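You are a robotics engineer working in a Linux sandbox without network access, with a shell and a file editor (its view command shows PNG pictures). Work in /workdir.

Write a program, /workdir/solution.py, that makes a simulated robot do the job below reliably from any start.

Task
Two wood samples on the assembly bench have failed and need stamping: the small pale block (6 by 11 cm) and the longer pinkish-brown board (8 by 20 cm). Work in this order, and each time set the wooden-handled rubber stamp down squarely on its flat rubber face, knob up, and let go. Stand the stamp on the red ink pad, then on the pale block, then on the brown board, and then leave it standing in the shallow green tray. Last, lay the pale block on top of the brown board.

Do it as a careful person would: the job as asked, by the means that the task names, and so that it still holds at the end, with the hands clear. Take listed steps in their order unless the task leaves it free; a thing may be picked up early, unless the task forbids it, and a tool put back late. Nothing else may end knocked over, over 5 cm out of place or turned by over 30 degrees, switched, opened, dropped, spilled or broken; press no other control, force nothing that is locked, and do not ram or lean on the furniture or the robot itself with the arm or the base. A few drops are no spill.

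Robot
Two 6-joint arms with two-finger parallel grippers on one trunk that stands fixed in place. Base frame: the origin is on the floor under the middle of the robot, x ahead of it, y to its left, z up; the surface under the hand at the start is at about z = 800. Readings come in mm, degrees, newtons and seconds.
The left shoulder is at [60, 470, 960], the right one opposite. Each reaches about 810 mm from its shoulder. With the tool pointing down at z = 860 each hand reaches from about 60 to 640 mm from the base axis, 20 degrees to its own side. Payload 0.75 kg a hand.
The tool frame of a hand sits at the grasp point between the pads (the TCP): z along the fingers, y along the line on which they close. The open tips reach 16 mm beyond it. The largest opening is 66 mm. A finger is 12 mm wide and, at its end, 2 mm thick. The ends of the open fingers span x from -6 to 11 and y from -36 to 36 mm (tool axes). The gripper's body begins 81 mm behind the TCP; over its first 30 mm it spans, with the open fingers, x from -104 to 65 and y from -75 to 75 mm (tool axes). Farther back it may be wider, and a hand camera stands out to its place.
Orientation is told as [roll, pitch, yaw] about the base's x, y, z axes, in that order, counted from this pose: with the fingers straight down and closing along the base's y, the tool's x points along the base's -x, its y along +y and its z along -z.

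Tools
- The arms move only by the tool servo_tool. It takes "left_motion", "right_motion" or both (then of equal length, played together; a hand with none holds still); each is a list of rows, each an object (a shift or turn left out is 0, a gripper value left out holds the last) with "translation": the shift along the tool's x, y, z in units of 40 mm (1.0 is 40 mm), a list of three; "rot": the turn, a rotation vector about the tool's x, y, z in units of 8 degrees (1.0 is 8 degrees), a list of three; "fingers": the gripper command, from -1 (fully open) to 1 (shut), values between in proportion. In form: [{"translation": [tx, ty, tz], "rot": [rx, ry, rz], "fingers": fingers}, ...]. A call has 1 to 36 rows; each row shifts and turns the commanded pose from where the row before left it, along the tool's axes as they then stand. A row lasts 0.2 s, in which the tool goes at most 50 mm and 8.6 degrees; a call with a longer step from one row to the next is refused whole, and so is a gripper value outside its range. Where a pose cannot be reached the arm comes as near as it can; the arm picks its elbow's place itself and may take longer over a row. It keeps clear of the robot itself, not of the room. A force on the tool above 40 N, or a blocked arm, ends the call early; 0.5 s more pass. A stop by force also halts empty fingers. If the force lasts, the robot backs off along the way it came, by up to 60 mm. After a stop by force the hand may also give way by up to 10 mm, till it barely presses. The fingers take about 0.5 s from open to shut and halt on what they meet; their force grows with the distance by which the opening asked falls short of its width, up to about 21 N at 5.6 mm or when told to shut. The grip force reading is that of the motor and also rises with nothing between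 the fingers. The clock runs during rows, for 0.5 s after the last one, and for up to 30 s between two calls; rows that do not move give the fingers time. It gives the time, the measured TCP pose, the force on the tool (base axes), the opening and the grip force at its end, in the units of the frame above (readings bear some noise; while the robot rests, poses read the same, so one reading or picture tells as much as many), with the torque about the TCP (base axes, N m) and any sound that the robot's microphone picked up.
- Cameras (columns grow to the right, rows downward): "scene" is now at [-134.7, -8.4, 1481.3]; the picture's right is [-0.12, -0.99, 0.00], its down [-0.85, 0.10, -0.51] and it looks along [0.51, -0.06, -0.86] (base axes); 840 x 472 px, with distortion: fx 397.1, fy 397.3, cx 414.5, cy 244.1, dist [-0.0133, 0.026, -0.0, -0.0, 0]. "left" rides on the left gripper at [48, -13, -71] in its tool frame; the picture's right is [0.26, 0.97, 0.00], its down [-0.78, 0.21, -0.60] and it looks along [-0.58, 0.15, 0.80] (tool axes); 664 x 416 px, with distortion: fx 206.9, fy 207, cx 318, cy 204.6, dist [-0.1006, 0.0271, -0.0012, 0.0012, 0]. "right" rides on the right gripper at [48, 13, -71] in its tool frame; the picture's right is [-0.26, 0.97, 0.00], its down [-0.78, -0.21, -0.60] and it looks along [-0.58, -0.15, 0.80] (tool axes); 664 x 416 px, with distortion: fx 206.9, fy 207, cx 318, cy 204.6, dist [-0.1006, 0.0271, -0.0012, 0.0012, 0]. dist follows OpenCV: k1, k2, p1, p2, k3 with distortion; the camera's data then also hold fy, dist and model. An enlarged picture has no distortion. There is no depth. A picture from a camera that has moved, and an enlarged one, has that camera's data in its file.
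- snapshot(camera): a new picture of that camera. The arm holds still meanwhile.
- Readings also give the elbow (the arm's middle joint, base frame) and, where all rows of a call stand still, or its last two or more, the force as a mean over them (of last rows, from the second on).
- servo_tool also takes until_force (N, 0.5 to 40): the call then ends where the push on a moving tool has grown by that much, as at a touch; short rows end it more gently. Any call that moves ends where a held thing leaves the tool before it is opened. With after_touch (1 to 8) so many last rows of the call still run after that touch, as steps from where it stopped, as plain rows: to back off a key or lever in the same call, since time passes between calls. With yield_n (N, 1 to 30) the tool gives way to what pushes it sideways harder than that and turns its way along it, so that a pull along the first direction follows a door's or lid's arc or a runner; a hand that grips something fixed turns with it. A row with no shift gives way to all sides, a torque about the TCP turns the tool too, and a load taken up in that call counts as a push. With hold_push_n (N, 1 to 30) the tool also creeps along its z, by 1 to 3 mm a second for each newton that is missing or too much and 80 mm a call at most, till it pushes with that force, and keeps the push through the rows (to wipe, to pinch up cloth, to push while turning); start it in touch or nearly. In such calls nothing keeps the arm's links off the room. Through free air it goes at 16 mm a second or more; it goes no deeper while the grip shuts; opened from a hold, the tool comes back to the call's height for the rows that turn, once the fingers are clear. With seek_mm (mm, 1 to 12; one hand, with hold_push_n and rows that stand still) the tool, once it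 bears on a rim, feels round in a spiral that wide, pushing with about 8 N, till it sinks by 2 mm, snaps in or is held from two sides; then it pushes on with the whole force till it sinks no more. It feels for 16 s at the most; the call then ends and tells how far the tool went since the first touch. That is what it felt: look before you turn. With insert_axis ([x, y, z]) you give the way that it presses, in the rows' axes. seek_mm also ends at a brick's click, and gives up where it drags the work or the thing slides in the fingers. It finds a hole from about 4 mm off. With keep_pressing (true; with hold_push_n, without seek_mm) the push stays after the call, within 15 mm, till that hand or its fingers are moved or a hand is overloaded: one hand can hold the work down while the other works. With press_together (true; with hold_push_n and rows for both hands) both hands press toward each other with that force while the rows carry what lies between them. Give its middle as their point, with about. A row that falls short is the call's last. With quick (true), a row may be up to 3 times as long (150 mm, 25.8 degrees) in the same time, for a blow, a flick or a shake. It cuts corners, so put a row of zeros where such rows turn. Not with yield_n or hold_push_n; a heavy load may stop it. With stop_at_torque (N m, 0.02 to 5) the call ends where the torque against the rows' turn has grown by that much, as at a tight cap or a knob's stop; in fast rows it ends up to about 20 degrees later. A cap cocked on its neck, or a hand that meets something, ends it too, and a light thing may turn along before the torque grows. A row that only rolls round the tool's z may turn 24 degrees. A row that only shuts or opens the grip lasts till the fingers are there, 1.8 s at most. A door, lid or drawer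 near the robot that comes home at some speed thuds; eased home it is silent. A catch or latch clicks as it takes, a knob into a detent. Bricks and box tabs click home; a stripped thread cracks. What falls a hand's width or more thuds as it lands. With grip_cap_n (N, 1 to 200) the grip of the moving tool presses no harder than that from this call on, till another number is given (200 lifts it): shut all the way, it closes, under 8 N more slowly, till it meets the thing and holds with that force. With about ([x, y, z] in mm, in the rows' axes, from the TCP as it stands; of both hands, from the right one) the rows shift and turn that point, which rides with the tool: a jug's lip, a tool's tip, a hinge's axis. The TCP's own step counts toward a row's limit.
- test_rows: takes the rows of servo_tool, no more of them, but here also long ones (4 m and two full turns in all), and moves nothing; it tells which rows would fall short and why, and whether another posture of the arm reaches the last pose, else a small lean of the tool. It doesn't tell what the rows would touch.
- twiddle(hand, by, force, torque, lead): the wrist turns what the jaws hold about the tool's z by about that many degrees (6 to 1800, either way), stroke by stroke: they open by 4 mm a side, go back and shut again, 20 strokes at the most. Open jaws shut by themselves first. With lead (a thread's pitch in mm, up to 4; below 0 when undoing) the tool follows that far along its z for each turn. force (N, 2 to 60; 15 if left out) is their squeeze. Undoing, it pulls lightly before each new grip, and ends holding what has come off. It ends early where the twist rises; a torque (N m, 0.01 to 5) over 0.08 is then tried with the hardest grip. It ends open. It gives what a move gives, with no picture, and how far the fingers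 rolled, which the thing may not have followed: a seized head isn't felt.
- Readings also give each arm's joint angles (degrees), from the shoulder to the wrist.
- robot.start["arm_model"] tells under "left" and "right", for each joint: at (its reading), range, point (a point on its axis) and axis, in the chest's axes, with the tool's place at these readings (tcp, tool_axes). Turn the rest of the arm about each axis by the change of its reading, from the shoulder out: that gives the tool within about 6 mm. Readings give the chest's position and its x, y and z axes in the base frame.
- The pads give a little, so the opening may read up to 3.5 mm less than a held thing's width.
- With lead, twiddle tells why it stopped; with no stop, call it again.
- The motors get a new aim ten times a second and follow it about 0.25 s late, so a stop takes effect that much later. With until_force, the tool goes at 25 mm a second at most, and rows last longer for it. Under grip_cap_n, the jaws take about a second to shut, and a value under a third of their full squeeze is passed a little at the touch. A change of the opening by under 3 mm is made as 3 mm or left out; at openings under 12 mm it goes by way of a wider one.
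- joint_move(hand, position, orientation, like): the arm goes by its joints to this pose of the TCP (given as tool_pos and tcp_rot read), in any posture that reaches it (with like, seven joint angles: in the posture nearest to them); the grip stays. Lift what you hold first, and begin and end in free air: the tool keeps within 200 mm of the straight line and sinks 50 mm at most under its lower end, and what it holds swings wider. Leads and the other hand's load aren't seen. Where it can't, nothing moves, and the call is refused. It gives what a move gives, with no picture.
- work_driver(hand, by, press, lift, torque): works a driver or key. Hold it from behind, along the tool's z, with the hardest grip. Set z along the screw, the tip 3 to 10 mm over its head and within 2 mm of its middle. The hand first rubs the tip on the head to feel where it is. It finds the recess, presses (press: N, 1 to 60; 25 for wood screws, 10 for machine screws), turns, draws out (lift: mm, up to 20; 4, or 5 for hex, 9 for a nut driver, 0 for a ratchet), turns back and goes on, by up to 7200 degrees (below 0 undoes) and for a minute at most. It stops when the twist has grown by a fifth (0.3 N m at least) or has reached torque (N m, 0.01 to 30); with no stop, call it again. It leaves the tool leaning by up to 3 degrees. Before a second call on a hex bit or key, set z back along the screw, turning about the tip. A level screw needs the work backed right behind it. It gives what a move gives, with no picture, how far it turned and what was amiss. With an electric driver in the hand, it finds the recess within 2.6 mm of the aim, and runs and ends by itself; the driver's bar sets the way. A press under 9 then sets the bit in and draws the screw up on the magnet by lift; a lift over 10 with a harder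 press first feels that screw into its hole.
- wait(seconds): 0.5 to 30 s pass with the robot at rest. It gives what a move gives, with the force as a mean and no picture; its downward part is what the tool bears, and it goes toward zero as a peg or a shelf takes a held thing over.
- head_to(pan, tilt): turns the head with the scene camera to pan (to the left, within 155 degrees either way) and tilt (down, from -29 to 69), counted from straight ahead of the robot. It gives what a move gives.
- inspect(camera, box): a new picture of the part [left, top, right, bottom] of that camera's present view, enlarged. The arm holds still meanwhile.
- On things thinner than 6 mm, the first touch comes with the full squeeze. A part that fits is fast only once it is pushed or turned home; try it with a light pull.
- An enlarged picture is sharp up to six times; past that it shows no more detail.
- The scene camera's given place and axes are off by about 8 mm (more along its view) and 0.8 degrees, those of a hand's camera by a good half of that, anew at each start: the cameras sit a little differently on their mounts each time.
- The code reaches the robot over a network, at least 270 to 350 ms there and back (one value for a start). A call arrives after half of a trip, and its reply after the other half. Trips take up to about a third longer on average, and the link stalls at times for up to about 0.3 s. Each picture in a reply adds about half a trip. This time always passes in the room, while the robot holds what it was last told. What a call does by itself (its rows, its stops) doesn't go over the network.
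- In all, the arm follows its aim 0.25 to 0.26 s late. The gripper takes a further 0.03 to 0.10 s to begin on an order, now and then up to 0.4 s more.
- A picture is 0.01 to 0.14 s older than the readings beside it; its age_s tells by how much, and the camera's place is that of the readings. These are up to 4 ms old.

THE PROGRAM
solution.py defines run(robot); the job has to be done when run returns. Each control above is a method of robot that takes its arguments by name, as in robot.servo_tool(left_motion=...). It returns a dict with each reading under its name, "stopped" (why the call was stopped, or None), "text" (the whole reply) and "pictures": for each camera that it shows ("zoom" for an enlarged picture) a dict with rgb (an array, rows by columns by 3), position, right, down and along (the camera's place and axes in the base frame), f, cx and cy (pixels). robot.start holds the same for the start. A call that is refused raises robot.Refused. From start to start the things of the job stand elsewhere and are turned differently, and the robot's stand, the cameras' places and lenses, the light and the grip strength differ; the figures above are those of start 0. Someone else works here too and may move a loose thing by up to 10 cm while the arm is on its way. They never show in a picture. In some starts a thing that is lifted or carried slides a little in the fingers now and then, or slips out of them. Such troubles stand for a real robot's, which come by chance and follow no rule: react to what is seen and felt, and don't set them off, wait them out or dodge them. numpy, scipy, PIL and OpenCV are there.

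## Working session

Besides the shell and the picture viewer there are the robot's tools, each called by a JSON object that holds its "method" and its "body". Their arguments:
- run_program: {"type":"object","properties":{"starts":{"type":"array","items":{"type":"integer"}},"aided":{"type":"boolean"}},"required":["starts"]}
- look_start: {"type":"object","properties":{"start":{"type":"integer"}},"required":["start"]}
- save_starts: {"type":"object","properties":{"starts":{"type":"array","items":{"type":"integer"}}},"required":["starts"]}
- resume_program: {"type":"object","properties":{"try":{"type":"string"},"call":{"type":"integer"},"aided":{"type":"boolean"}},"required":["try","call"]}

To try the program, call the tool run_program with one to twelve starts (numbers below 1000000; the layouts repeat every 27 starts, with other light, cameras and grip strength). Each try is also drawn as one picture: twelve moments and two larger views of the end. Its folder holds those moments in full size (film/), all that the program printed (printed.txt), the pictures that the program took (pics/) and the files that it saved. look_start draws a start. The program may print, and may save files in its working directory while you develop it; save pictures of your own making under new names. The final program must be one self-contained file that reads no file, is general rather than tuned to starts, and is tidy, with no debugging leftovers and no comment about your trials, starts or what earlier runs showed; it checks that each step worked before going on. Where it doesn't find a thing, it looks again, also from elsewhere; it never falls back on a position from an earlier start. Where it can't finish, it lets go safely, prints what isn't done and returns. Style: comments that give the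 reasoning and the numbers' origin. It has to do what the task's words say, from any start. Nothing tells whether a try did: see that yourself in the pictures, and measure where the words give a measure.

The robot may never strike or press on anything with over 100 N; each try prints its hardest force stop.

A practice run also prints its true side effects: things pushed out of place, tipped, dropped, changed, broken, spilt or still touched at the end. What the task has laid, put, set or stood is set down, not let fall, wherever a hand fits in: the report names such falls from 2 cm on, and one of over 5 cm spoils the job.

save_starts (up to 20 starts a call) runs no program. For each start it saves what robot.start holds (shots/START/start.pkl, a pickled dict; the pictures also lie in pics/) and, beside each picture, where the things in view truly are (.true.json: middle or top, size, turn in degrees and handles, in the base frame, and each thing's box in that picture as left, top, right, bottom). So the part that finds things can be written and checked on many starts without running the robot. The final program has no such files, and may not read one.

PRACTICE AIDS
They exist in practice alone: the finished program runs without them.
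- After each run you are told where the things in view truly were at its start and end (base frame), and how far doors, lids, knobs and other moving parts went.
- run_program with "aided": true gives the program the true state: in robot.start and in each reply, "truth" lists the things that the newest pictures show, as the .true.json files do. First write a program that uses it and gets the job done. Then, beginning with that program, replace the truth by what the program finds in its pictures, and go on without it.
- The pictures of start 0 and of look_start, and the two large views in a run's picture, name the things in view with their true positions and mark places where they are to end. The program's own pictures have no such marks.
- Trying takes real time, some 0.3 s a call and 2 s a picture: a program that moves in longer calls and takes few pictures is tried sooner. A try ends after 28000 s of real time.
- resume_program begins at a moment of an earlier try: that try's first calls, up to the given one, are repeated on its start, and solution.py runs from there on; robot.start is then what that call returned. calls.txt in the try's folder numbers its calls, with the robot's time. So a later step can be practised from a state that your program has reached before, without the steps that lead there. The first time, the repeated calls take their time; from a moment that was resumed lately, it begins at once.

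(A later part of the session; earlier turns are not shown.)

```bash
cd /workdir; ls; wc -l src/*; cat src/j_job.py
```

```text
__pycache__
build.sh
dev
ed.py
mont.py
pics
runs
shots
solution.py
src
start0
tab.py
tab2.py
   85 src/a_geometry.py
  122 src/b_shapes.py
  134 src/c_views.py
  122 src/d_bench.py
  135 src/e_search.py
   66 src/f_kinematics.py
  200 src/g_hand.py
  135 src/h_planning.py
  199 src/i_bench.py
  323 src/j_job.py
 1521 total


# ---------------------------------------------------------------------------
# The job
# ---------------------------------------------------------------------------

STEPS = [(STAMP, PAD), (STAMP, BLOCK), (STAMP, BOARD), (STAMP, TRAY), (BLOCK, BOARD)]
TRAVEL_Z = BENCH_Z + 160  # the open fingers pass 35 mm over the stamp where it stands on the board
AWKWARD = 10  # the cost of a plan that is near more than one limit
ATTEMPTS = 10  # at each step


class Job:
    def __init__(self, robot):
        self.robot = robot
        self.hands = [Hand(robot, side) for side in ("left", "right")]
        self.bench = Bench(robot)
        self.undone = list(STEPS)
        self.busy = set(self.hands)  # the hands that are over the bench
        self.origin = None  # where the held thing was taken from
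        self.released_on = None  # the target on which a thing was last let go

    # --- Getting about ---

    def overhead(self, hand, tool):
        """A pose at travelling height over the given one, drawn toward the shoulder if it is far out."""
        tool = nudged(tool, max(0, TRAVEL_Z - tool[2, 3]) * UP)
        stretch = hand.arm.stretch(nudged(tool, -hand.error))
        excess = norm(stretch[:2]) - np.sqrt(570 ** 2 - stretch[2] ** 2)
        return nudged(tool, -max(0, excess) * unit(stretch[:2]))

    def rise(self, hand):
        if hand.pose[2, 3] < TRAVEL_Z - 15:
            hand.move(self.overhead(hand, hand.pose), 25)

    def park(self, hands):
        """Takes these hands to where they neither hide the bench nor are in the other's way."""
        for hand in [hand for hand in hands if hand in self.busy]:
            self.rise(hand)
            hand.travel(pose(hand.arm.shoulder + (160, 0, 120), DOWN))
            self.busy.remove(hand)

    def go_to(self, hand, tool):
        """Brings an empty hand to this pose, over the top of everything."""
        self.park([other for other in self.hands if other is not hand])
        self.busy.add(hand)
        self.rise(hand)
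        hand.travel(self.overhead(hand, tool))
        hand.move(tool, 20)

    # --- Looking ---

    def survey(self):
        """Finds all things with the arms out of the way."""
        self.park(self.hands)
        if self.bench.map is None:
            self.calibrate()
        else:
            self.bench.find_all(self.bench.overview())

    def calibrate(self):
        """The first survey, which also measures how far the cameras and the hands are off."""
        self.robot.head_to(pan=3, tilt=51)  # has the whole work area in the overview
        for hand in self.hands:
            hand.find_mount()
        view, pictures = self.bench.overview(), self.robot.start["pictures"]
        self.bench.find_all(view, ANY_HEIGHT)  # till the camera is corrected, things may seem to float
        self.bench.level(view, [hand.view(pictures[hand.side]) for hand in self.hands])
        self.bench.find_all(view)
        for hand in self.hands:
            self.look(hand, pictures[hand.side])

    def hunt(self, shapes):
        """Looks through the hands' cameras for any of these things that the overview didn't show."""
        for (ahead, inward), hand in itertools.product(((280, 290), (420, 290), (260, 440), (300, 80)), self.hands):
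            missing = [shape for shape in shapes if shape not in self.bench.things]
            if missing:
                spot = hand.arm.shoulder + (ahead, -inward * np.sign(hand.arm.shoulder[1]), 30)
                self.go_to(hand, pose(spot, DOWN))
                view = self.look(hand)
                for shape in missing:
                    self.bench.find(view, shape, NEARLY_FLAT)
                dump(view, self.bench.things)  # DEV
        for shape in set(shapes) - set(self.bench.things):
            raise Trouble(f"the {shape} is nowhere to be seen")

    def look(self, hand, picture=None):
        """A picture from the hand's camera, by which the hand's true pose is corrected as well."""
        view = hand.view(picture)
        tool = view.pose @ inverse(hand.mount)
        read = nudged(tool, -hand.error)
        angles = hand.arm.angles(read)[0]
        if hand.held:
            self.bench.things[hand.held] = tool @ inverse(hand.grip)
        if self.bench.locate(view, hand.doubt(angles)) is not None:
            hand.error, hand.located = step_between(read, view.pose @ inverse(hand.mount)), angles
        log("  look", hand.side, hand.located is angles, "error", hand.error, "q", angles)  # DEV
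        return view

    def sight(self, hand, shape):
        """Measures where a resting thing is, through the camera of the hand that is to take it."""
        view, guess = self.look(hand), self.bench.things[shape]
        fit = max((self.bench.fit(view, shape, guess, NEARLY_FLAT, slack) for slack in (5, 12)), key=merit)
        log("  sight", shape, step_between(guess, fit.pose), f"{fit.support:.2f} {fit.seen:.2f}")  # DEV
        dump(view, {**self.bench.things, shape: fit.pose})  # DEV
        if fit.support < shape.least_merit or fit.seen < 0.4:
            self.bench.find(view, shape, NEARLY_FLAT)  # a second viewpoint gives the next survey a lead
            raise Trouble(f"the {shape} isn't where it was")
        self.bench.things[shape] = fit.pose
        if norm(step_between(guess, fit.pose)[3:5]) > 5:
            raise Trouble(f"the {shape} is tilted otherwise than the grip was chosen for")

    def sight_held(self, hand):
        """Measures how the thing sits in the fingers, where it may have slid or swung."""
        view = self.look(hand)
        shape, guess = hand.held, hand.pose @ inverse(hand.grip)
        finder, closing = Finder(view, view.clear), hand.pose[:3, 1]
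        fit = finder.fit(shape, guess, ANY_WAY / 2, 4)
        if fit.support < SURE:
            slid = [nudged(hand.pose, np.append(-drop * UP, angle * closing)) @ inverse(hand.grip)
                    for drop in (0, 6, 12) for angle in range(-36, 37, 12)]
            fit = max([fit] + [finder.fit(shape, other, ANY_WAY / 2, 5) for other in slid], key=merit)
        log("  held", shape, step_between(guess, fit.pose), f"{fit.support:.2f} {fit.seen:.2f}", hand.width)  # DEV
        if fit.support < SURE or norm(step_between(guess, fit.pose)) > 4: dump(view, {**self.bench.things, shape: fit.pose})  # DEV
        if fit.support < 0.5:
            raise Trouble(f"the {shape} isn't to be seen in the fingers")
        self.bench.things[shape], hand.grip = fit.pose, inverse(fit.pose) @ hand.pose

    def past_arm(self, view, hand):
        """Masks the arm, and what it holds, in a view from the scene camera."""
        self.bench.things[hand.held] = hand.pose @ inverse(hand.grip)
        view.clear = view.without(hand.hulls())
        return view

    def has_moved(self, target, hand):
        """Whether what shows of the target past the arm is elsewhere than before; its new place is noted."""
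        bench = self.bench
        view, place = self.past_arm(bench.closeup(target), hand), bench.things[target]
        fit = bench.fit(view, target, place, FLAT / 10, 2)
        log("  check", target, step_between(place, fit.pose), f"{fit.support:.2f} {fit.seen:.2f}")  # DEV
        dump(view, self.bench.things)  # DEV
        if fit.seen < 0.15 or (fit.support > 0.6 and norm(step_between(place, fit.pose)) < 5):
            return False
        if not bench.find(self.past_arm(bench.overview(), hand), target, FLAT):
            raise Trouble(f"the {target} isn't where it was")
        return norm(step_between(place, bench.things[target])) > 7  # a fit to a twin edge is off by less

    # --- Taking, carrying and setting down ---

    def fetch(self, hand, shape, grip):
        """Takes hold of the thing and lifts it."""
        things = self.bench.things
        self.go_to(hand, things[shape] @ grip @ pose((0, 0, -BACK_OFF)))
        if hand.mount_support < 0.9:  # something dark may have been behind the fingers
            hand.find_mount()
        self.sight(hand, shape)
        hand.engaged = True
        # An off-centre grip would tip the stamp, and the block leaves the fingers 3 mm on each side.
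        # So the hand lines up round the knob, or with its tips 6 mm over the block.
        tolerance, above = np.array([2.5, 1.0, 2.5]), 0 if shape is STAMP else 21
        for _ in range(4):
            hand.settle(nudged(things[shape] @ grip, above * UP), tolerance, 12)
            self.sight(hand, shape)
            log("  grasp miss", step_between(hand.pose, nudged(things[shape] @ grip, above * UP))[:3] @ hand.pose[:3, :3])  # DEV
            if hand.is_at(nudged(things[shape] @ grip, above * UP), 1.3 * tolerance):
                break
        if above and hand.lower(things[shape] @ grip, 0) > 4:
            raise Trouble(f"a finger came down on the {shape}")
        hand.held, hand.grip, self.origin = shape, inverse(things[shape]) @ hand.pose, things[shape]
        self.released_on = None
        hand.set_fingers(SHUT)
        log("  width", hand.width)  # DEV
        hand.check_hold()
        hand.settle(carried(shape, hand.grip, hand.pose), 4, 10)
        hand.check_hold()
        self.sight_held(hand)

    def carry(self, hand, place):
        """Carries the held thing till it is over the place."""
        path = route(hand, hand.held, hand.grip, hand.pose, place @ hand.grip, self.bench.others(hand.held))
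        if path is None:
            raise Trouble(f"there is no way to carry the {hand.held} to its place")
        hand.follow(path)
        hand.check_hold()

    def set_down(self, hand, place, target=None):
        """Stands the held thing at the place and lets go; False, still holding it, if the target has gone."""
        self.carry(hand, place)
        if target and self.has_moved(target, hand):
            return False
        self.sight_held(hand)
        hand.settle(nudged(place @ hand.grip, 10 * UP), 2.5, 8)
        self.sight_held(hand)  # the last chance to allow for a slide in the fingers
        log("  place miss", step_between(hand.pose, place @ hand.grip))  # DEV
        gap = hand.lower(place @ hand.grip, 12)
        log("  gap", gap, step_between(hand.pose, place @ hand.grip))  # DEV
        hand.check_hold()
        if target and self.has_moved(target, hand):
            return False
        if not -9 < gap < 8:  # heights are known to about 5 mm, and the lowest thing is 14 mm high
            raise Trouble(f"the {hand.held} didn't touch down at the expected height")
        self.released_on = target
        self.let_go(hand)
        return True

    def deliver(self, hand, place, target):
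        """Sets the held thing down, and follows the target if that is moved meanwhile."""
        shape, bench = hand.held, self.bench
        for _ in range(3):
            if self.set_down(hand, place, target):
                return
            hand.move(carried(shape, hand.grip, hand.pose), 10)
            plan = plan_transfer([hand], shape, bench.things[shape], (hand.grip[None], np.zeros(1)),
                                 places_on(shape, target, bench.things[target]), bench.others(shape))
            if plan is None:
                raise Trouble(f"the {target} has been moved out of this grip's reach")
            place = plan.place
        raise Trouble(f"the {target} keeps moving")

    def let_go(self, hand):
        """Opens the fingers and draws them back, clear of whatever is between them."""
        if hand.held:
            self.bench.things[hand.held] = hand.pose @ inverse(hand.grip)
        hand.held = None
        if hand.width < OPENING - 3:
            hand.set_fingers(OPEN)
        hand.move(hand.pose @ pose((0, 0, -BACK_OFF)), 12)
        hand.engaged = False

    def put_back(self, hand):
        """Sets the held thing down where it came from, or else on bare bench, or else where it is."""
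        for place in itertools.chain([self.origin], itertools.islice(self.bench.free_places(hand.held), 60)):
            with suppress(Trouble):
                hand.check_hold()
                self.set_down(hand, place)
            if not hand.is_holding():
                return
        hand.lower(nudged(carried(hand.held, hand.grip, hand.pose), (BENCH_Z - CARRY_Z) * UP), 12)

    def empty_hands(self):
        for hand in self.hands:
            if hand.is_holding():
                self.put_back(hand)
            if hand.engaged:
                self.let_go(hand)

    # --- Steps ---

    def plan(self, shape, target, failed):
        """A plan and where it leads: to the target, or to None, the bench, for a better grip.

        Grips like those that have failed, given as the tool's poses, are avoided.
        """
        bench = self.bench
        where, others = bench.things[shape], bench.others(shape)
        grips, costs = grips_for(shape)
        for tool in failed:
            costs += [2 * np.exp(-norm(step_between(tool, where @ grip) / 25) ** 2) for grip in grips]

        def best(start, places):
            return plan_transfer(self.hands, shape, start, (grips, costs), places, others)

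        places = places_on(shape, target, bench.things[target])
        direct, relay = best(where, places), None
        # An inked stamp would mark the bench, so standing it there is a last resort.
        if not direct or (direct.cost > AWKWARD and (shape is BLOCK or has_fallen(where))):
            limit = direct.cost - 4 if direct else np.inf
            for place in itertools.islice(bench.free_places(shape), 300):
                marks = shape is STAMP and not has_fallen(place)
                first = best(where, (place[None], np.array([AWKWARD * marks])))
                second = first and first.cost < limit and best(place, places)
                if second and second.cost < limit:
                    relay, limit = first, max(first.cost, second.cost) - 1
                    if limit < AWKWARD / 2:
                        break
        if not (direct or relay):
            raise Trouble(f"no hand can bring the {shape} to the {target}")
        return (relay, None) if relay else (direct, target)

    def do(self, shape, target):
        """Does one step and sees that it is done, beginning again whenever something goes wrong."""
        self.released_on, failed = None, []
        for attempt in range(ATTEMPTS):
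            try:
                if attempt or self.busy:
                    self.empty_hands()
                    self.survey()
                self.hunt((shape, target))
                log("room", self.released_on, self.bench.room_on(shape, target))  # DEV
                if self.released_on is target and self.bench.stands_on(shape, target):
                    return True
                plan, goal = self.plan(shape, target, failed)
                log("plan", shape, goal, plan.hand.side, f"{plan.cost:.1f}", show(self.bench.things[shape] @ plan.grip), show(plan.place @ plan.grip))  # DEV
                failed.append(self.bench.things[shape] @ plan.grip)  # it counts only if there is another attempt
                self.fetch(plan.hand, shape, plan.grip)
                self.deliver(plan.hand, plan.place, goal)
            except Trouble as trouble:
                log("TROUBLE", trouble)  # DEV
                print(f"{shape} to {target}: {trouble}")
        return False

    def work(self):
        """Does the steps in their order, and the last two again if what they did hasn't held."""
        for _ in range(3):
            while self.undone:
                if not self.do(*self.undone[0]):
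                    return
                self.undone.pop(0)
            self.undone = [step for step in STEPS[-2:] if not self.bench.stands_on(*step)]


def run(robot):
    robot = Logged(robot)  # DEV
    job = Job(robot)
    try:
        job.work()
    finally:
        log("undone", [tuple(map(str, step)) for step in job.undone])  # DEV
        for shape, target in job.undone:
            print(f"Not done: {shape} on {target}")
        with suppress(Trouble):
            job.empty_hands()
            job.park(job.hands)
```

```bash
cd /workdir; cat src/a_geometry.py src/b_shapes.py src/c_views.py
```

```text
"""Stamps two wood samples, leaves the stamp in the tray and lays the block on the board.

The things are found by fitting their outlines to enlarged pictures from the scene camera.
The arms' readings are some millimetres and degrees off, so a hand is located by matching the
bench's grain in its own camera with that overview, and the same camera guides it as it takes
a thing and sets it down. After each step the bench is surveyed again, and a step that hasn't
worked is planned anew from what is seen.
"""

import itertools
from collections import namedtuple
from contextlib import suppress

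import cv2
import numpy as np
from scipy.optimize import least_squares
from scipy.spatial.transform import Rotation

# ---------------------------------------------------------------------------
# Poses: 4 x 4 matrices or stacks of them, in mm and degrees
# ---------------------------------------------------------------------------

BENCH_Z = 800.0
UP = np.array([0.0, 0.0, 1.0])
DOWN = np.diag([-1.0, 1.0, -1.0])  # the tool's axes at roll = pitch = yaw = 0


def pose(position=(0, 0, 0), axes=np.eye(3)):
    matrix = np.zeros(np.shape(position)[:-1] + (4, 4))
    matrix[..., :3, :3], matrix[..., :3, 3], matrix[..., 3, 3] = axes, position, 1
    return matrix


def turn(vector):
    return Rotation.from_rotvec(vector, degrees=True).as_matrix()


def turn_vector(axes):
    return Rotation.from_matrix(axes).as_rotvec(degrees=True)


def upright(x, y, z, yaw):
    return pose((x, y, z), turn((0, 0, yaw)))


def inverse(matrix):
    return np.linalg.inv(matrix)


def apply(matrix, points):
    return np.asarray(points) @ matrix[:3, :3].T + matrix[:3, 3]


def nudged(matrix, step):
    """The pose shifted by step[:3] and turned about its own origin by step[3:], in base axes."""
    step = np.append(step, np.zeros(6 - len(step)))
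    return pose(matrix[..., :3, 3] + step[:3], turn(step[3:]) @ matrix[..., :3, :3])


def step_between(start, end):
    """The step that `nudged` needs to get from start to end."""
    return np.append(end[:3, 3] - start[:3, 3], turn_vector(end[:3, :3] @ start[:3, :3].T))


def line(start, end, millimetres, degrees):
    """Evenly spaced poses after the start and up to the end, no farther apart than told."""
    step = step_between(start, end)
    count = int(max(norm(step[:3]) / millimetres, norm(step[3:]) / degrees)) + 1
    return [nudged(start, step * k / count) for k in range(1, count + 1)]


def yaw_of(matrix):
    return np.degrees(np.arctan2(matrix[1, 0], matrix[0, 0]))


def tilt_of(matrix):
    return np.degrees(np.arccos(np.clip(matrix[2, 2], -1, 1)))


def norm(vectors):
    return np.linalg.norm(vectors, axis=-1)


def unit(vectors):
    return vectors / (norm(vectors)[..., None] + 1e-9)


# ---------------------------------------------------------------------------
# Shapes: unions of convex parts, with the origin in the middle of the underside
# ---------------------------------------------------------------------------

def rectangle(length, width, z):
    return np.array([(i * length / 2, j * width / 2, z) for i in (-1, 1) for j in (-1, 1)])


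def slab(length, width, low, high, bevel):
    """Corners of a box with bevelled edges."""
    cut = 2 * bevel
    return np.vstack([rectangle(length - cut, width - cut, z) for z in (low, high)]
                     + [rectangle(length - a, width - b, z) for a, b in ((cut, 0), (0, cut))
                        for z in (low + bevel, high - bevel)])


def turned_part(profile):
    """Corners of a part turned on a lathe; the profile lists (height, radius)."""
    angles = np.radians(np.arange(0, 360, 15))
    return np.array([(r * np.cos(a), r * np.sin(a), z) for z, r in profile for a in angles])


def grid(length, width, z, count=5):
    return np.array([(x * length, y * width, z) for x in np.linspace(-0.5, 0.5, count)
                     for y in np.linspace(-0.5, 0.5, count)])


class Shape:
    def __init__(self, name, parts, size, tint, least_merit, face=None, face_share=0, swatch=None, boxes=None):
        self.name, self.parts, self.corners = name, parts, np.vstack(parts)
        self.size = np.array(size)  # length and width of its standing room or its foot, and its height
        self.tint = np.array(tint)  # least and most of log(red / green), log(green / blue), less the bench's
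        self.least_merit = least_merit  # between that of a true fit and that of a chance one
        self.face, self.face_share = face, face_share  # a flat face, and how much its rim counts beside the outline
        self.swatch = grid(0.7 * size[0], 0.7 * size[1], size[2]) if swatch is None else swatch  # shows the tint
        self.boxes = boxes or [(part.min(0), part.max(0)) for part in parts]  # what a hand must keep out of

    def __str__(self):
        return self.name


# The sizes are the task's where it gives them; the rest, and the tints, are measured from pictures.
WAIST = 34.5  # the height at which the stamp's neck runs into its knob without an edge
STAMP = Shape("stamp",
              [turned_part([(69.3, 13.2), (77.5, 0.1)]),  # the knob's cap
               turned_part([(WAIST, 7.2), (53, 14.5), (60, 15.8), (65, 15.2), (69.3, 13.2)]),  # the knob
               turned_part([(15.5, 8.7), (WAIST, 7.2)]),  # the neck
               rectangle(59.4, 27.7, 15.5),  # the top of the foot
               np.vstack([slab(61.5, 29.2, 2.5, 15.5, 1.5), rectangle(59.5, 27, 0)])],  # the foot
              size=(62, 30, 78), tint=((0.03, 0.05), (0.6, 0.9)), least_merit=0.62,
              swatch=np.outer(np.linspace(18, 58, 9), UP))
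# The tin's outline is black on black beside its lid, so the pad is known by the rim of its felt.
PAD = Shape("ink pad", [slab(108.5, 70, 0, 16.8, 1)],
            size=(96, 58, 14), tint=((0.25, -0.6), (2.5, 0.5)), least_merit=0.6,
            face=rectangle(99, 62, 14), face_share=1)
BLOCK = Shape("pale block", [slab(110, 60, 0, 18, 1)],
              size=(110, 60, 18), tint=((-0.12, -0.1), (0.15, 0.28)), least_merit=0.72,
              face=rectangle(109, 59, 17.5), face_share=1 / 3)
# The block again, with the narrow side as its face that is uppermost once it tips past 45 degrees.
NARROW_SIDE = pose((0, 30, 9), turn((-90, 0, 0)))
BLOCK_ON_SIDE = Shape(BLOCK.name, BLOCK.parts, BLOCK.size, BLOCK.tint, BLOCK.least_merit, face_share=1 / 3,
                      face=apply(NARROW_SIDE, rectangle(109, 17, -0.5)), swatch=apply(NARROW_SIDE, grid(77, 9, 0)))
BOARD = Shape("brown board", [slab(200, 80, 0, 30, 1)],
              size=(200, 80, 30), tint=((-0.03, -0.08), (0.35, 0.28)), least_merit=0.72,
              face=rectangle(199, 79, 29.5), face_share=1 / 3)
TRAY = Shape("green tray", [np.vstack([slab(179.5, 117.5, 22, 29.5, 1.5), rectangle(168, 108.5, 0)])],
             size=(154, 94, 4), tint=((-1.5, -0.2), (-0.1, 0.8)), least_merit=0.6,
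             face=rectangle(160, 102.5, 28.5), face_share=1 / 3, swatch=grid(90, 40, 12),
             boxes=[((-90, -59, 0), (-79, 59, 31)), ((79, -59, 0), (90, 59, 31)),
                    ((-90, -59, 0), (90, -49, 31)), ((-90, 49, 0), (90, 59, 31))])
SHAPES = (TRAY, PAD, BOARD, BLOCK, STAMP)  # each can stand only on those before it
SAMPLES, CARRIED = (BOARD, BLOCK), (BLOCK, STAMP)


def as_it_lies(shape, place):
    """The model that shows the thing's uppermost face in this pose."""
    return BLOCK_ON_SIDE if shape is BLOCK and tilt_of(place) > 45 else shape


def bodies(things):
    """The convex parts of all things of a {shape: pose} dictionary, in the base frame."""
    return [apply(place, part) for shape, place in things.items() for part in shape.parts]


def flatten(points, eye, towards):
    """The points as a pinhole camera at the eye, aimed at `towards`, would picture them."""
    along = unit(towards - eye)
    across = unit(np.cross(along, (0.6, 0.8, 0.01)))
    local = (points - eye) @ np.array([across, np.cross(along, across), along]).T
    return np.float32(1000 * local[:, :2] / np.maximum(local[:, 2:], 1e-3))


def rim(corners, eye, count):
    """Evenly spread points on the outline of a convex part, and the outline's direction there."""
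    flat = flatten(corners, eye, eye + unit(corners - eye).mean(0))
    order = cv2.convexHull(flat, returnPoints=False).ravel()
    order = np.append(order, order[0])
    walked = np.append(0, np.cumsum(norm(np.diff(unit(corners[order] - eye), axis=0))))
    stations = (np.arange(count) + 0.5) / count * walked[-1]
    points = np.stack([np.interp(stations, walked, corners[order, k]) for k in range(3)], -1)
    return points, unit(np.diff(corners[order], axis=0))[np.searchsorted(walked, stations) - 1]


def outline(shape, eye, count):
    """Points and directions of the edges that show from the eye, all in the shape's frame."""
    middle = shape.corners.mean(0)
    hulls = [cv2.convexHull(flatten(part, eye, middle)) for part in shape.parts]
    lengths = np.array([cv2.arcLength(hull, True) for hull in hulls])
    counts = np.int32(count * (1 - shape.face_share) * lengths / lengths.sum())
    found = [rim(shape.face, eye, int(count * shape.face_share))] if shape.face_share else []
    # The parts are stacked along z, so each can be hidden only by those nearer the eye's own height.
    depths = [abs(part[:, 2].mean() - eye[2]) for part in shape.parts]
    for index in np.flatnonzero(counts):
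        points, directions = rim(shape.parts[index], eye, counts[index])
        free = np.array([all(cv2.pointPolygonTest(hull, tuple(map(float, spot)), True) < -1
                             for hull, depth in zip(hulls, depths) if depth < depths[index])
                         for spot in flatten(points, eye, middle)])
        free &= ~np.isclose(points[:, 2], WAIST)
        found.append((points[free], directions[free]))
    return [np.vstack(column) for column in zip(*found)]


# ---------------------------------------------------------------------------
# Pictures, and fitting shapes to their edges
# ---------------------------------------------------------------------------

def blur(image, sigma):
    return cv2.GaussianBlur(image, (0, 0), sigma)


def square(side):
    return np.ones((side, side), np.uint8)


def sample(image, pixels):
    """The image's values at any array of pixels; 0 outside."""
    count, channels = pixels.size // 2, image.shape[2:]
    table = np.resize(np.float32(pixels), (count // 256 + 1, 256, 2))  # remap wants a table
    values = cv2.remap(image, table, None, cv2.INTER_LINEAR)
    return values.reshape(-1, *channels)[:count].reshape(pixels.shape[:-1] + channels)


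class View:
    """A picture with its lens, the camera's pose and a mask of the pixels that are of use."""

    def __init__(self, picture):
        self.rgb = np.ascontiguousarray(picture["rgb"])
        axes = np.array([picture["right"], picture["down"], picture["along"]]).T
        self.pose = pose(picture["position"], Rotation.from_matrix(axes).as_matrix())
        self.focal = np.array([picture["f"], picture.get("fy", picture["f"])])
        self.centre = np.array([picture["cx"], picture["cy"]])
        self.distortion = picture.get("dist", np.zeros(5))
        self.clear = np.zeros(self.rgb.shape[:2], np.uint8)
        self.clear[4:-4, 4:-4] = 1
        # Wood on wood differs more in hue than in lightness, so hue counts double.
        self.lab = cv2.cvtColor(np.float32(self.rgb) / 255, cv2.COLOR_RGB2Lab) * np.float32([1, 2, 2])

    @property
    def eye(self):
        return self.pose[:3, 3]

    def project(self, points):
        """Pixels of points in the base frame; what lies behind the camera lands far outside."""
        local = (points - self.eye) @ self.pose[:3, :3]
        depth = np.maximum(local[..., 2], 0.2 * np.hypot(local[..., 0], local[..., 1]) + 1e-6)
        x, y = local[..., 0] / depth, local[..., 1] / depth
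        if np.any(self.distortion):
            k1, k2, p1, p2, k3 = self.distortion
            r2 = np.minimum(x * x + y * y, 9)
            gain = 1 + r2 * (k1 + r2 * (k2 + r2 * k3))
            x, y = (x * gain + 2 * p1 * x * y + p2 * (r2 + 2 * x * x),
                    y * gain + 2 * p2 * x * y + p1 * (r2 + 2 * y * y))
        return np.stack([x, y], -1) * self.focal + self.centre

    def without(self, parts, margin=4):
        """The mask of useful pixels, less what these convex parts cover."""
        mask = self.clear.copy()
        for part in parts:
            polygon = [np.int32(self.project(rim(part, self.eye, 120)[0]))]
            cv2.fillPoly(mask, polygon, 0)
            cv2.polylines(mask, polygon, True, 0, 2 * margin)
        return mask

    def normals(self, points, directions):
        tangent = unit(self.project(points + 0.1 * directions) - self.project(points))
        return tangent[:, ::-1] * (1, -1)

    def runs_across(self, pixels, normals):
        """Whether the edges at these pixels are within 30 degrees of square to the normals."""
        def change(way, beside):
            return norm(sum(sample(self.lab, pixels + 1.5 * way + k * beside)
                            - sample(self.lab, pixels - 1.5 * way + k * beside) for k in (-1, 0, 1)))

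        tangents = normals[:, ::-1] * (1, -1)
        return change(tangents, normals) < np.tan(np.radians(30)) * change(normals, tangents)

    def edges_near(self, pixels, normals, reach):
        """Offset along each normal of the strongest edge within reach, and its strength."""
        offsets = np.arange(-reach - 3, reach + 3.25, 0.5)
        line = pixels[:, None] + offsets[:, None] * normals[:, None]
        tangents = (normals[:, ::-1] * (1, -1))[:, None]
        profile = sum(sample(self.lab, line + k * tangents) for k in (-2, -1, 0, 1, 2)) / 5
        profile = cv2.GaussianBlur(profile, (9, 1), 1.5)
        slope = norm(profile[:, 2:] - profile[:, :-2])[:, 4:-4]
        offsets = offsets[5:-5]
        inner = slope[:, 1:-1]
        peaks = inner * (inner >= slope[:, :-2]) * (inner >= slope[:, 2:])
        # Of two like edges the nearer is meant; the root keeps a bold stray one from winning.
        best = np.argmax(np.sqrt(peaks) * np.exp(-0.5 * (offsets[1:-1] / reach) ** 2), axis=1)
        rows = np.arange(len(pixels))
        before, peak, after = slope[rows, best], slope[rows, best + 1], slope[rows, best + 2]
        fraction = 0.5 * (before - after) / np.minimum(before - 2 * peak + after, -1e-6)
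        return offsets[best + 1] + 0.5 * np.clip(fraction, -1, 1), peaks[rows, best]


# support: share of the visible outline that lies on an edge; seen: share that is in view.
Fit = namedtuple("Fit", "pose support seen")
EDGE_STRENGTH = 1.5  # Lab units a pixel: above the cameras' grain and most of the wood's figure


def fit_edges(view, edges, guess, spread, reaches, mask=None):
    """Moves a pose till the edges, given by edges(eye), lie on those of the picture.

    spread is how far each of the six components may plausibly differ from the guess;
    reaches are the pixel distances within which edges are sought, round after round.
    """
    mask = view.clear if mask is None else mask
    stiffness = np.diag(1 / np.square(np.maximum(spread, 1e-3)))
    current = guess
    for reach in reaches:
        points, directions = edges(apply(inverse(current), view.eye))
        pixels = view.project(apply(current, points))
        shown = sample(mask, pixels) > 0
        if shown.sum() < 12:
            return Fit(guess, 0.0, 0.0)
        points, pixels = points[shown], pixels[shown]
        normals = view.normals(apply(current, points), directions[shown] @ current[:3, :3].T)
        offsets, strengths = view.edges_near(pixels, normals, reach)
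        slopes = np.stack([np.sum((view.project(apply(nudged(current, 0.01 * axis), points)) - pixels)
                                  * normals, -1) / 0.01 for axis in np.eye(6)], -1)
        strayed, step = step_between(guess, current), np.zeros(6)
        for width in np.geomspace(reach, max(0.7, reach / 4), 6):
            misses = offsets - slopes @ step
            # Neighbouring points share their errors, so about 40 of them count as independent.
            weights = (np.minimum(strengths / (2 * EDGE_STRENGTH), 1) / (1 + (misses / width) ** 2) ** 2
                       * 40 / len(shown) / max(0.5, reach / 4) ** 2)
            step = np.linalg.solve((slopes.T * weights) @ slopes + stiffness,
                                   (slopes.T * weights) @ offsets - stiffness @ strayed)
        current = nudged(current, step)
    # The shapes are right to about 1.3 mm, and an edge is found to about 1.5 pixels.
    tolerance = np.clip(1.3 * view.focal[0] / norm(apply(current, points) - view.eye), 1.5, 2.3)
    agrees = ((np.abs(offsets - slopes @ step) < tolerance) & (strengths > EDGE_STRENGTH)
              & view.runs_across(pixels + offsets[:, None] * normals, normals))
    return Fit(current, agrees.mean(), shown.mean())
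```

```bash
cd /workdir; cat src/d_bench.py src/e_search.py src/f_kinematics.py
```

```text
# ---------------------------------------------------------------------------
# The bench's grain as a map: it tells where a camera truly is
# ---------------------------------------------------------------------------

MAP_CORNER = np.array([130, -620])  # the map has a pixel a millimetre, rows along x
MAP_SIZE = np.array([700, 1300])


def bench_points(low, high, step=1):
    x, y = np.meshgrid(*[np.arange(a, b, step, dtype=np.float32) for a, b in zip(low, high)], indexing="ij")
    return np.stack([x, y, np.full_like(x, BENCH_Z)], -1)


def on_bench(eye, rays):
    return (eye + rays * (BENCH_Z - eye[2]) / rays[:, 2:])[:, :2]


def log_colour(rgb):
    """Logs of brightness, red over green and green over blue: light and cast only add to these."""
    red, green, blue = np.moveaxis(np.log(np.float32(rgb) + 8), -1, 0)
    return np.stack([green, red - green, green - blue], -1)


def grain_of(view, mask, low, high):
    """The fine figure of the bare bench from above, and where there is any."""
    pixels = view.project(bench_points(low, high))
    colour = log_colour(sample(view.rgb, pixels))
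    bare = sample(np.float32(mask), pixels) > 0.99
    if not bare.any():
        return np.float32(bare), bare
    # What is far darker or of another hue is clutter, which stands above the plane.
    lit = bare & (colour[..., 0] > np.percentile(colour[bare][::7, 0], 90) - 0.8)
    usual = np.median(colour[lit][::7], axis=0)
    bare = lit & (np.abs(blur(colour, 1.5) - usual)[..., 1:].max(-1) < 0.17)
    bare = cv2.erode(np.uint8(bare), square(5)) > 0
    fine, broad = (blur(colour[..., 0] * bare, sigma) / (blur(np.float32(bare), sigma) + 1e-4) for sigma in (1.2, 6))
    # Clipping at about 3 % contrast lets the faint grain count as much as the bold stains.
    return np.tanh((fine - broad) / 0.03) * bare, bare


class BenchMap:
    def __init__(self, view, mask):
        self.grain, self.bare = grain_of(view, mask, MAP_CORNER, MAP_CORNER + MAP_SIZE)

    def match(self, view, mask, radius, half):
        """Finds patches of the view in the map.

        Returns the rays to them in the camera's axes, their places in the map and, for each,
        a 2 x 2 weight: a patch of straight grain fixes its place only across the grain.
        """
        span = 3 * (view.eye[2] - BENCH_Z)  # farther off, the bench is seen too flat
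        low = np.int32(np.maximum(view.eye[:2] - span, MAP_CORNER))
        high = np.int32(np.minimum(view.eye[:2] + span, MAP_CORNER + MAP_SIZE))
        grain, bare = grain_of(view, mask, low, high)
        filled = cv2.blur(np.float32(bare), (2 * half + 1,) * 2, borderType=cv2.BORDER_CONSTANT)
        filled[:half] = filled[-half:] = filled[:, :half] = filled[:, -half:] = 0
        cells = np.argwhere(filled[::8, ::8] > 0.6) * 8
        distance = norm(cells + low - view.eye[:2])
        cells, distance = cells[distance < span], distance[distance < span]
        if len(cells) > 300:  # favour near patches, which the picture shows best
            chance = np.hypot(distance, span / 3) ** -3
            cells = cells[np.random.default_rng(0).choice(len(cells), 300, False, chance / chance.sum())]
        margin = half + radius
        padded = np.pad(self.grain, margin)
        seen, mapped, weights = [], [], []
        for i, j in cells:
            a, b = (i, j) + low - MAP_CORNER
            score = cv2.matchTemplate(padded[a:a + 2 * margin + 1, b:b + 2 * margin + 1],
                                      grain[i - half:i + half + 1, j - half:j + half + 1], cv2.TM_CCORR_NORMED)
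            _, peak, _, (column, row) = cv2.minMaxLoc(score)
            if peak < 0.4 or not (0 < row < 2 * radius and 0 < column < 2 * radius):
                continue
            s = score[row - 1:row + 2, column - 1:column + 2]
            mixed = (s[0, 2] + s[2, 0] - s[0, 0] - s[2, 2]) / 4
            sharpness = np.array([[2 * peak - s[0, 1] - s[2, 1], mixed], [mixed, 2 * peak - s[1, 0] - s[1, 2]]])
            if np.linalg.det(sharpness) < 1e-5:
                continue
            fraction = np.linalg.solve(sharpness, [(s[2, 1] - s[0, 1]) / 2, (s[1, 2] - s[1, 0]) / 2])
            seen.append((*(low + (i, j)), BENCH_Z))
            mapped.append((*(low + (i + row - radius, j + column - radius) + fraction), BENCH_Z))
            weights.append(np.linalg.cholesky(sharpness / (1.05 - peak)).T * 3)
        rays = (np.reshape(seen, (-1, 3)) - view.eye) @ view.pose[:3, :3]
        return rays, np.reshape(mapped, (-1, 3)), np.reshape(weights, (-1, 2, 2))

    def locate(self, view, mask, guess, spread):
        """Corrects the view's pose to agree with the map; False, with the pose guessed, if it can't.

        Where little bare bench shows, the pose stays within about the spread of the guess.
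        """
        for radius, half in ((45, 20), (10, 16), (4, 14)):
            rays, mapped, weights = self.match(view, mask, radius, half)
            if len(rays) < 12:
                break
            if radius == 45:
                # The wide search brings many false matches: keep those that agree within 0.7 degrees.
                found, _, _, agreeing = cv2.solvePnPRansac(
                    mapped, rays[:, :2] / rays[:, 2:], np.eye(3), None, iterationsCount=500,
                    reprojectionError=0.012, flags=cv2.SOLVEPNP_AP3P)
                if not found:
                    break
                rays, mapped, weights = (column[agreeing.ravel()] for column in (rays, mapped, weights))

            def misses(step):
                camera = nudged(guess, step)
                gaps = on_bench(camera[:3, 3], rays @ camera[:3, :3].T) - mapped[:, :2]
                return np.einsum("nij,nj->ni", weights, gaps)

            def residuals(step):
                # A stray match counts for little, and every patch overlaps about 16 others.
                gaps = misses(step)
                return np.append(gaps / np.hypot(1, norm(gaps) / (radius / 2))[:, None] / np.sqrt(16), step / spread)

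            step = least_squares(residuals, step_between(guess, view.pose)).x
            view.pose = nudged(guess, step)
        else:
            agreeing = norm(misses(step)) < 1.5
            if agreeing.sum() >= 20 and agreeing.mean() > 0.4:
                return True
        view.pose = guess
        return False


# ---------------------------------------------------------------------------
# Searching a picture for a shape
# ---------------------------------------------------------------------------

WORK_AREA = np.array([(190, -520), (760, 560)])  # all of the bench that the hands can reach
DIRECTIONS = 12
SURE = 0.8  # chance fits stay below this merit
CLIPPED = 250  # of 255, less the grain


class Finder:
    """Finds and judges shapes in the part of a view that a mask leaves."""

    def __init__(self, view, mask):
        self.view, self.mask = view, mask
        self.smooth = blur(view.rgb, 1.5)
        lightness = view.lab[..., 0]
        # A thing's side and its shadow merge where both are under a third as light as the bench.
        self.lit = mask & (cv2.dilate(lightness, square(9)) > 20)
        # Wood's figure changes the lightness by less than 10; so do shadows, but right beside a thing.
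        self.edgy = cv2.erode(mask, square(25)) & (cv2.morphologyEx(lightness, cv2.MORPH_GRADIENT, square(5)) > 10)
        # Colours are judged against the bench's, which rids them of light and cast. If none of it
        # shows, nothing on it does, and any colour will do.
        pixels = view.project(bench_points(*WORK_AREA, 5))
        bare = sample(mask, pixels) > 0
        colours = log_colour(sample(self.smooth, pixels)[bare if bare.any() else ~bare])
        self.bench_colour = np.median(colours[colours[:, 0] > np.percentile(colours[:, 0], 90) - 0.6], axis=0)

    def has_tint(self, shape, points):
        """Whether each point has about the shape's colour or is hidden."""
        pixels = self.view.project(points)
        colours = sample(self.smooth, pixels)
        tints = (log_colour(colours) - self.bench_colour)[:, 1:]
        cut_off = 0.25 * (colours >= CLIPPED)  # an overexposed channel may truly be a quarter brighter
        agrees = (shape.tint[0] < tints + cut_off[:, :2]) & (tints - cut_off[:, 1:] < shape.tint[1])
        return agrees.all(1) | (sample(self.mask, pixels) == 0)

    def fit(self, shape, guess, spread, slack):
        """Fits a shape whose outline lies within about slack mm of the guess."""
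        shape = as_it_lies(shape, guess)
        pixels = slack * self.view.focal[0] / norm(guess[:3, 3] - self.view.eye)
        reaches = np.round(np.geomspace(max(pixels, 3), 3, 5))
        found = fit_edges(self.view, lambda eye: outline(shape, eye, 240), guess, spread, reaches, self.lit)
        # Glare, shadow or an ink mark may spoil the tint on up to 40 % of what shows of the swatch.
        swatch = apply(found.pose, shape.swatch)
        shown = max(5, np.count_nonzero(sample(self.mask, self.view.project(swatch))))
        support = found.support * min(1, 1.4 - np.count_nonzero(~self.has_tint(shape, swatch)) / shown)
        if shape in SAMPLES:  # a row of rods may have a sample's outline, but not its plain face
            face = grid(*0.8 * shape.size[:2], shape.size[2], 12)
            support -= sample(self.edgy, self.view.project(apply(found.pose, face))).mean()
        return found._replace(support=support)

    def refine(self, shape, guess, spread, slack):
        """A fit, tried again from each side: twin edges, 4 to 8 mm apart, can trap it."""
        best = self.fit(shape, guess, spread, slack)
        for hop in (4, 8, 4):
            if best.support > 0.9:
                break
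            other = max((self.fit(shape, nudged(best.pose, turn((0, 0, yaw_of(best.pose) + way)) @ (hop, 0, 0)),
                                  spread, 3) for way in range(0, 360, 90)), key=merit)
            if merit(other) > merit(best) + 0.03:  # less is a matter of chance
                best = other
        return best

    def edge_maps(self, scale):
        """For each of several directions, how near a pixel is to an edge across it (0 to 1)."""
        small = blur(cv2.resize(self.view.lab, None, fx=scale, fy=scale, interpolation=cv2.INTER_AREA), 0.8)
        dx, dy = (cv2.Sobel(small, cv2.CV_32F, *order, scale=1 / 8) for order in ((1, 0), (0, 1)))
        angles = np.arange(DIRECTIONS) * np.pi / DIRECTIONS
        slopes = np.float32([norm(dx * np.cos(angle) + dy * np.sin(angle)) for angle in angles])
        across = np.clip((slopes - 1.5 * np.roll(slopes, DIRECTIONS // 2, 0)) / (2 * EDGE_STRENGTH), 0, 1)
        maps = np.array([cv2.dilate(layer, square(5)) for layer in across])
        # What can't be seen speaks neither for a place nor against it.
        maps[:, cv2.resize(self.mask, small.shape[1::-1], interpolation=cv2.INTER_NEAREST) == 0] = 0.3
        return np.pad(maps, ((0, 0), (1, 1), (1, 1)), constant_values=0.3)

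    def search(self, shape, spots, rest, spread):
        """The best fit of a shape that rests at one of these spots, turned any way about the vertical.

        rest is its pose relative to the spot, before that turn.
        """
        view, shape = self.view, as_it_lies(shape, rest)
        middles = spots + apply(rest, shape.swatch).mean(0) * UP
        spots = spots[self.has_tint(shape, middles) & (sample(view.clear, view.project(middles)) > 0)]
        if not len(spots):
            return Fit(rest, 0.0, 0.0)
        distance = np.median(norm(spots - view.eye))
        scale = min(1.0, distance / view.focal[0] / 1.3)  # 1.3 mm a pixel: edges count within 3 mm
        maps = self.edge_maps(scale)
        last = np.array(maps.shape[:0:-1]) - 1
        # Upright, every shape looks the same after half a turn. A step moves its ends by 5 mm.
        extent = norm(apply(rest, shape.corners)[:, :2]).max()
        yaws = np.arange(0, 180 if tilt_of(rest) < 1 else 360, np.degrees(5 / extent))
        # Spots close together show the same edges, so they share one outline.
        _, groups = np.unique(np.floor(spots[:, :2] / (0.25 * distance)), axis=0, return_inverse=True)
        trials = []
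        for group, yaw in itertools.product(range(groups.max() + 1), yaws):
            members = spots[groups == group]
            middle = members.mean(0)
            placed = upright(*middle, yaw) @ rest
            points, directions = outline(shape, apply(inverse(placed), view.eye), 48)
            points = apply(placed, points)
            normals = view.normals(points, directions @ placed[:3, :3].T)
            layers = np.int32(np.round(np.arctan2(*normals.T[::-1]) * DIRECTIONS / np.pi)) % DIRECTIONS
            pixels = view.project(points + (members - middle)[:, None])
            columns, rows = np.moveaxis(np.int32(np.clip((pixels + 0.5) * scale + 1, 0, last)), -1, 0)
            scores = maps[layers, rows, columns].mean(1)
            trials.append((scores.max(), upright(*members[scores.argmax()], yaw) @ rest))
        picked = []
        for _, trial in sorted(trials, key=lambda pair: -pair[0]):
            steps = [step_between(other, trial) for other in picked]
            if all(norm(step[:3]) > 8 or norm(step[3:]) > 15 for step in steps):
                picked.append(trial)
            if len(picked) == 12:
                break
        best = max((self.fit(shape, trial, spread, 4) for trial in picked), key=merit)
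        return self.refine(shape, best.pose, spread, 2)


def merit(fit):
    return fit.support * np.sqrt(fit.seen)


def likeliest(shape, usual, unusual):
    """The usual fit if it is sure, else the best of all.

    The unusual ones are freer to follow chance edges, so they have 0.1 taken off, and they
    may not reach into the bench by more than twice the error of a height.
    """
    if merit(usual) >= SURE:
        return usual
    return max([usual] + [fit._replace(support=fit.support - 0.1) for fit in unusual
                          if apply(fit.pose, shape.corners)[:, 2].min() > BENCH_Z - 10], key=merit)


# ---------------------------------------------------------------------------
# The arm's joints
# ---------------------------------------------------------------------------

def swing(axis, start, end):
    """The angle about the axis that turns the start vectors toward the end vectors."""
    return np.degrees(np.arctan2(np.cross(start, end) @ axis,
                                 np.sum(start * end, -1) - (start @ axis) * (end @ axis)))


class Arm:
    """Tool poses from joint angles and back, for stacks of either.

    The first two axes meet in the shoulder and the last three in the wrist, so the wrist's
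    place gives the first three angles and the tool's axes give the rest.
    """

    def __init__(self, start, side):
        model = start["arm_model"][side]
        moving = [k for k, (low, high) in enumerate(model["range"]) if high > low]
        chest = pose(start["chest position"], np.transpose(start["chest axes"]))
        self.home, self.limits = (np.array(model[key])[moving] for key in ("at", "range"))
        self.points = apply(chest, np.array(model["point"])[moving])
        self.axes = unit(np.array(model["axis"])[moving] @ chest[:3, :3].T)
        self.tool = chest @ pose(model["tcp"], Rotation.from_matrix(np.transpose(model["tool_axes"])).as_matrix())
        self.shoulder, self.elbow, self.wrist = self.points[[1, 2, 4]]

    def turns(self, joint, angles):
        return turn(np.outer(angles, self.axes[joint]))

    def tools(self, angles):
        chain = np.eye(4)
        for joint, point in enumerate(self.points):
            axes = self.turns(joint, angles[:, joint] - self.home[joint])
            chain = chain @ pose(point - axes @ point, axes)
        return chain @ self.tool

    def stretch(self, tools):
        """The vectors from the shoulder to the wrist."""
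        return (tools @ inverse(self.tool) @ np.append(self.wrist, 1))[..., :3] - self.shoulder

    def angles(self, tools):
        """The posture with the elbow up and the wrist bent forward, in which the arms start."""
        tools = np.reshape(tools, (-1, 4, 4))
        upper, fore = self.elbow - self.shoulder, self.wrist - self.elbow
        stretch = self.stretch(tools)

        def bend(length):
            cosine = (length ** 2 - upper @ upper - fore @ fore) / (2 * norm(upper) * norm(fore))
            return np.degrees(np.arccos(np.clip(cosine, -1, 1)))

        def undo(joint, angles, vectors):
            return (vectors[:, None] @ self.turns(joint, angles))[:, 0]

        first = swing(self.axes[0], upper + fore, stretch)
        third = bend(norm(stretch)) - bend(norm(upper + fore))
        second = swing(self.axes[1], upper + self.turns(2, third) @ fore, undo(0, first, stretch))
        along, across = tools[:, :3, 2], tools[:, :3, 0]
        for joint, angles in enumerate((first, second, third)):
            along, across = undo(joint, angles, along), undo(joint, angles, across)
        fourth = swing(self.axes[3], self.tool[:3, 2], along)
        fifth = swing(self.axes[4], self.tool[:3, 2], undo(3, fourth, along))
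        sixth = swing(self.axes[5], self.tool[:3, 0], undo(4, fifth, undo(3, fourth, across)))
        return (np.stack([first, second, third, fourth, fifth, sixth], -1) + self.home + 180) % 360 - 180
```

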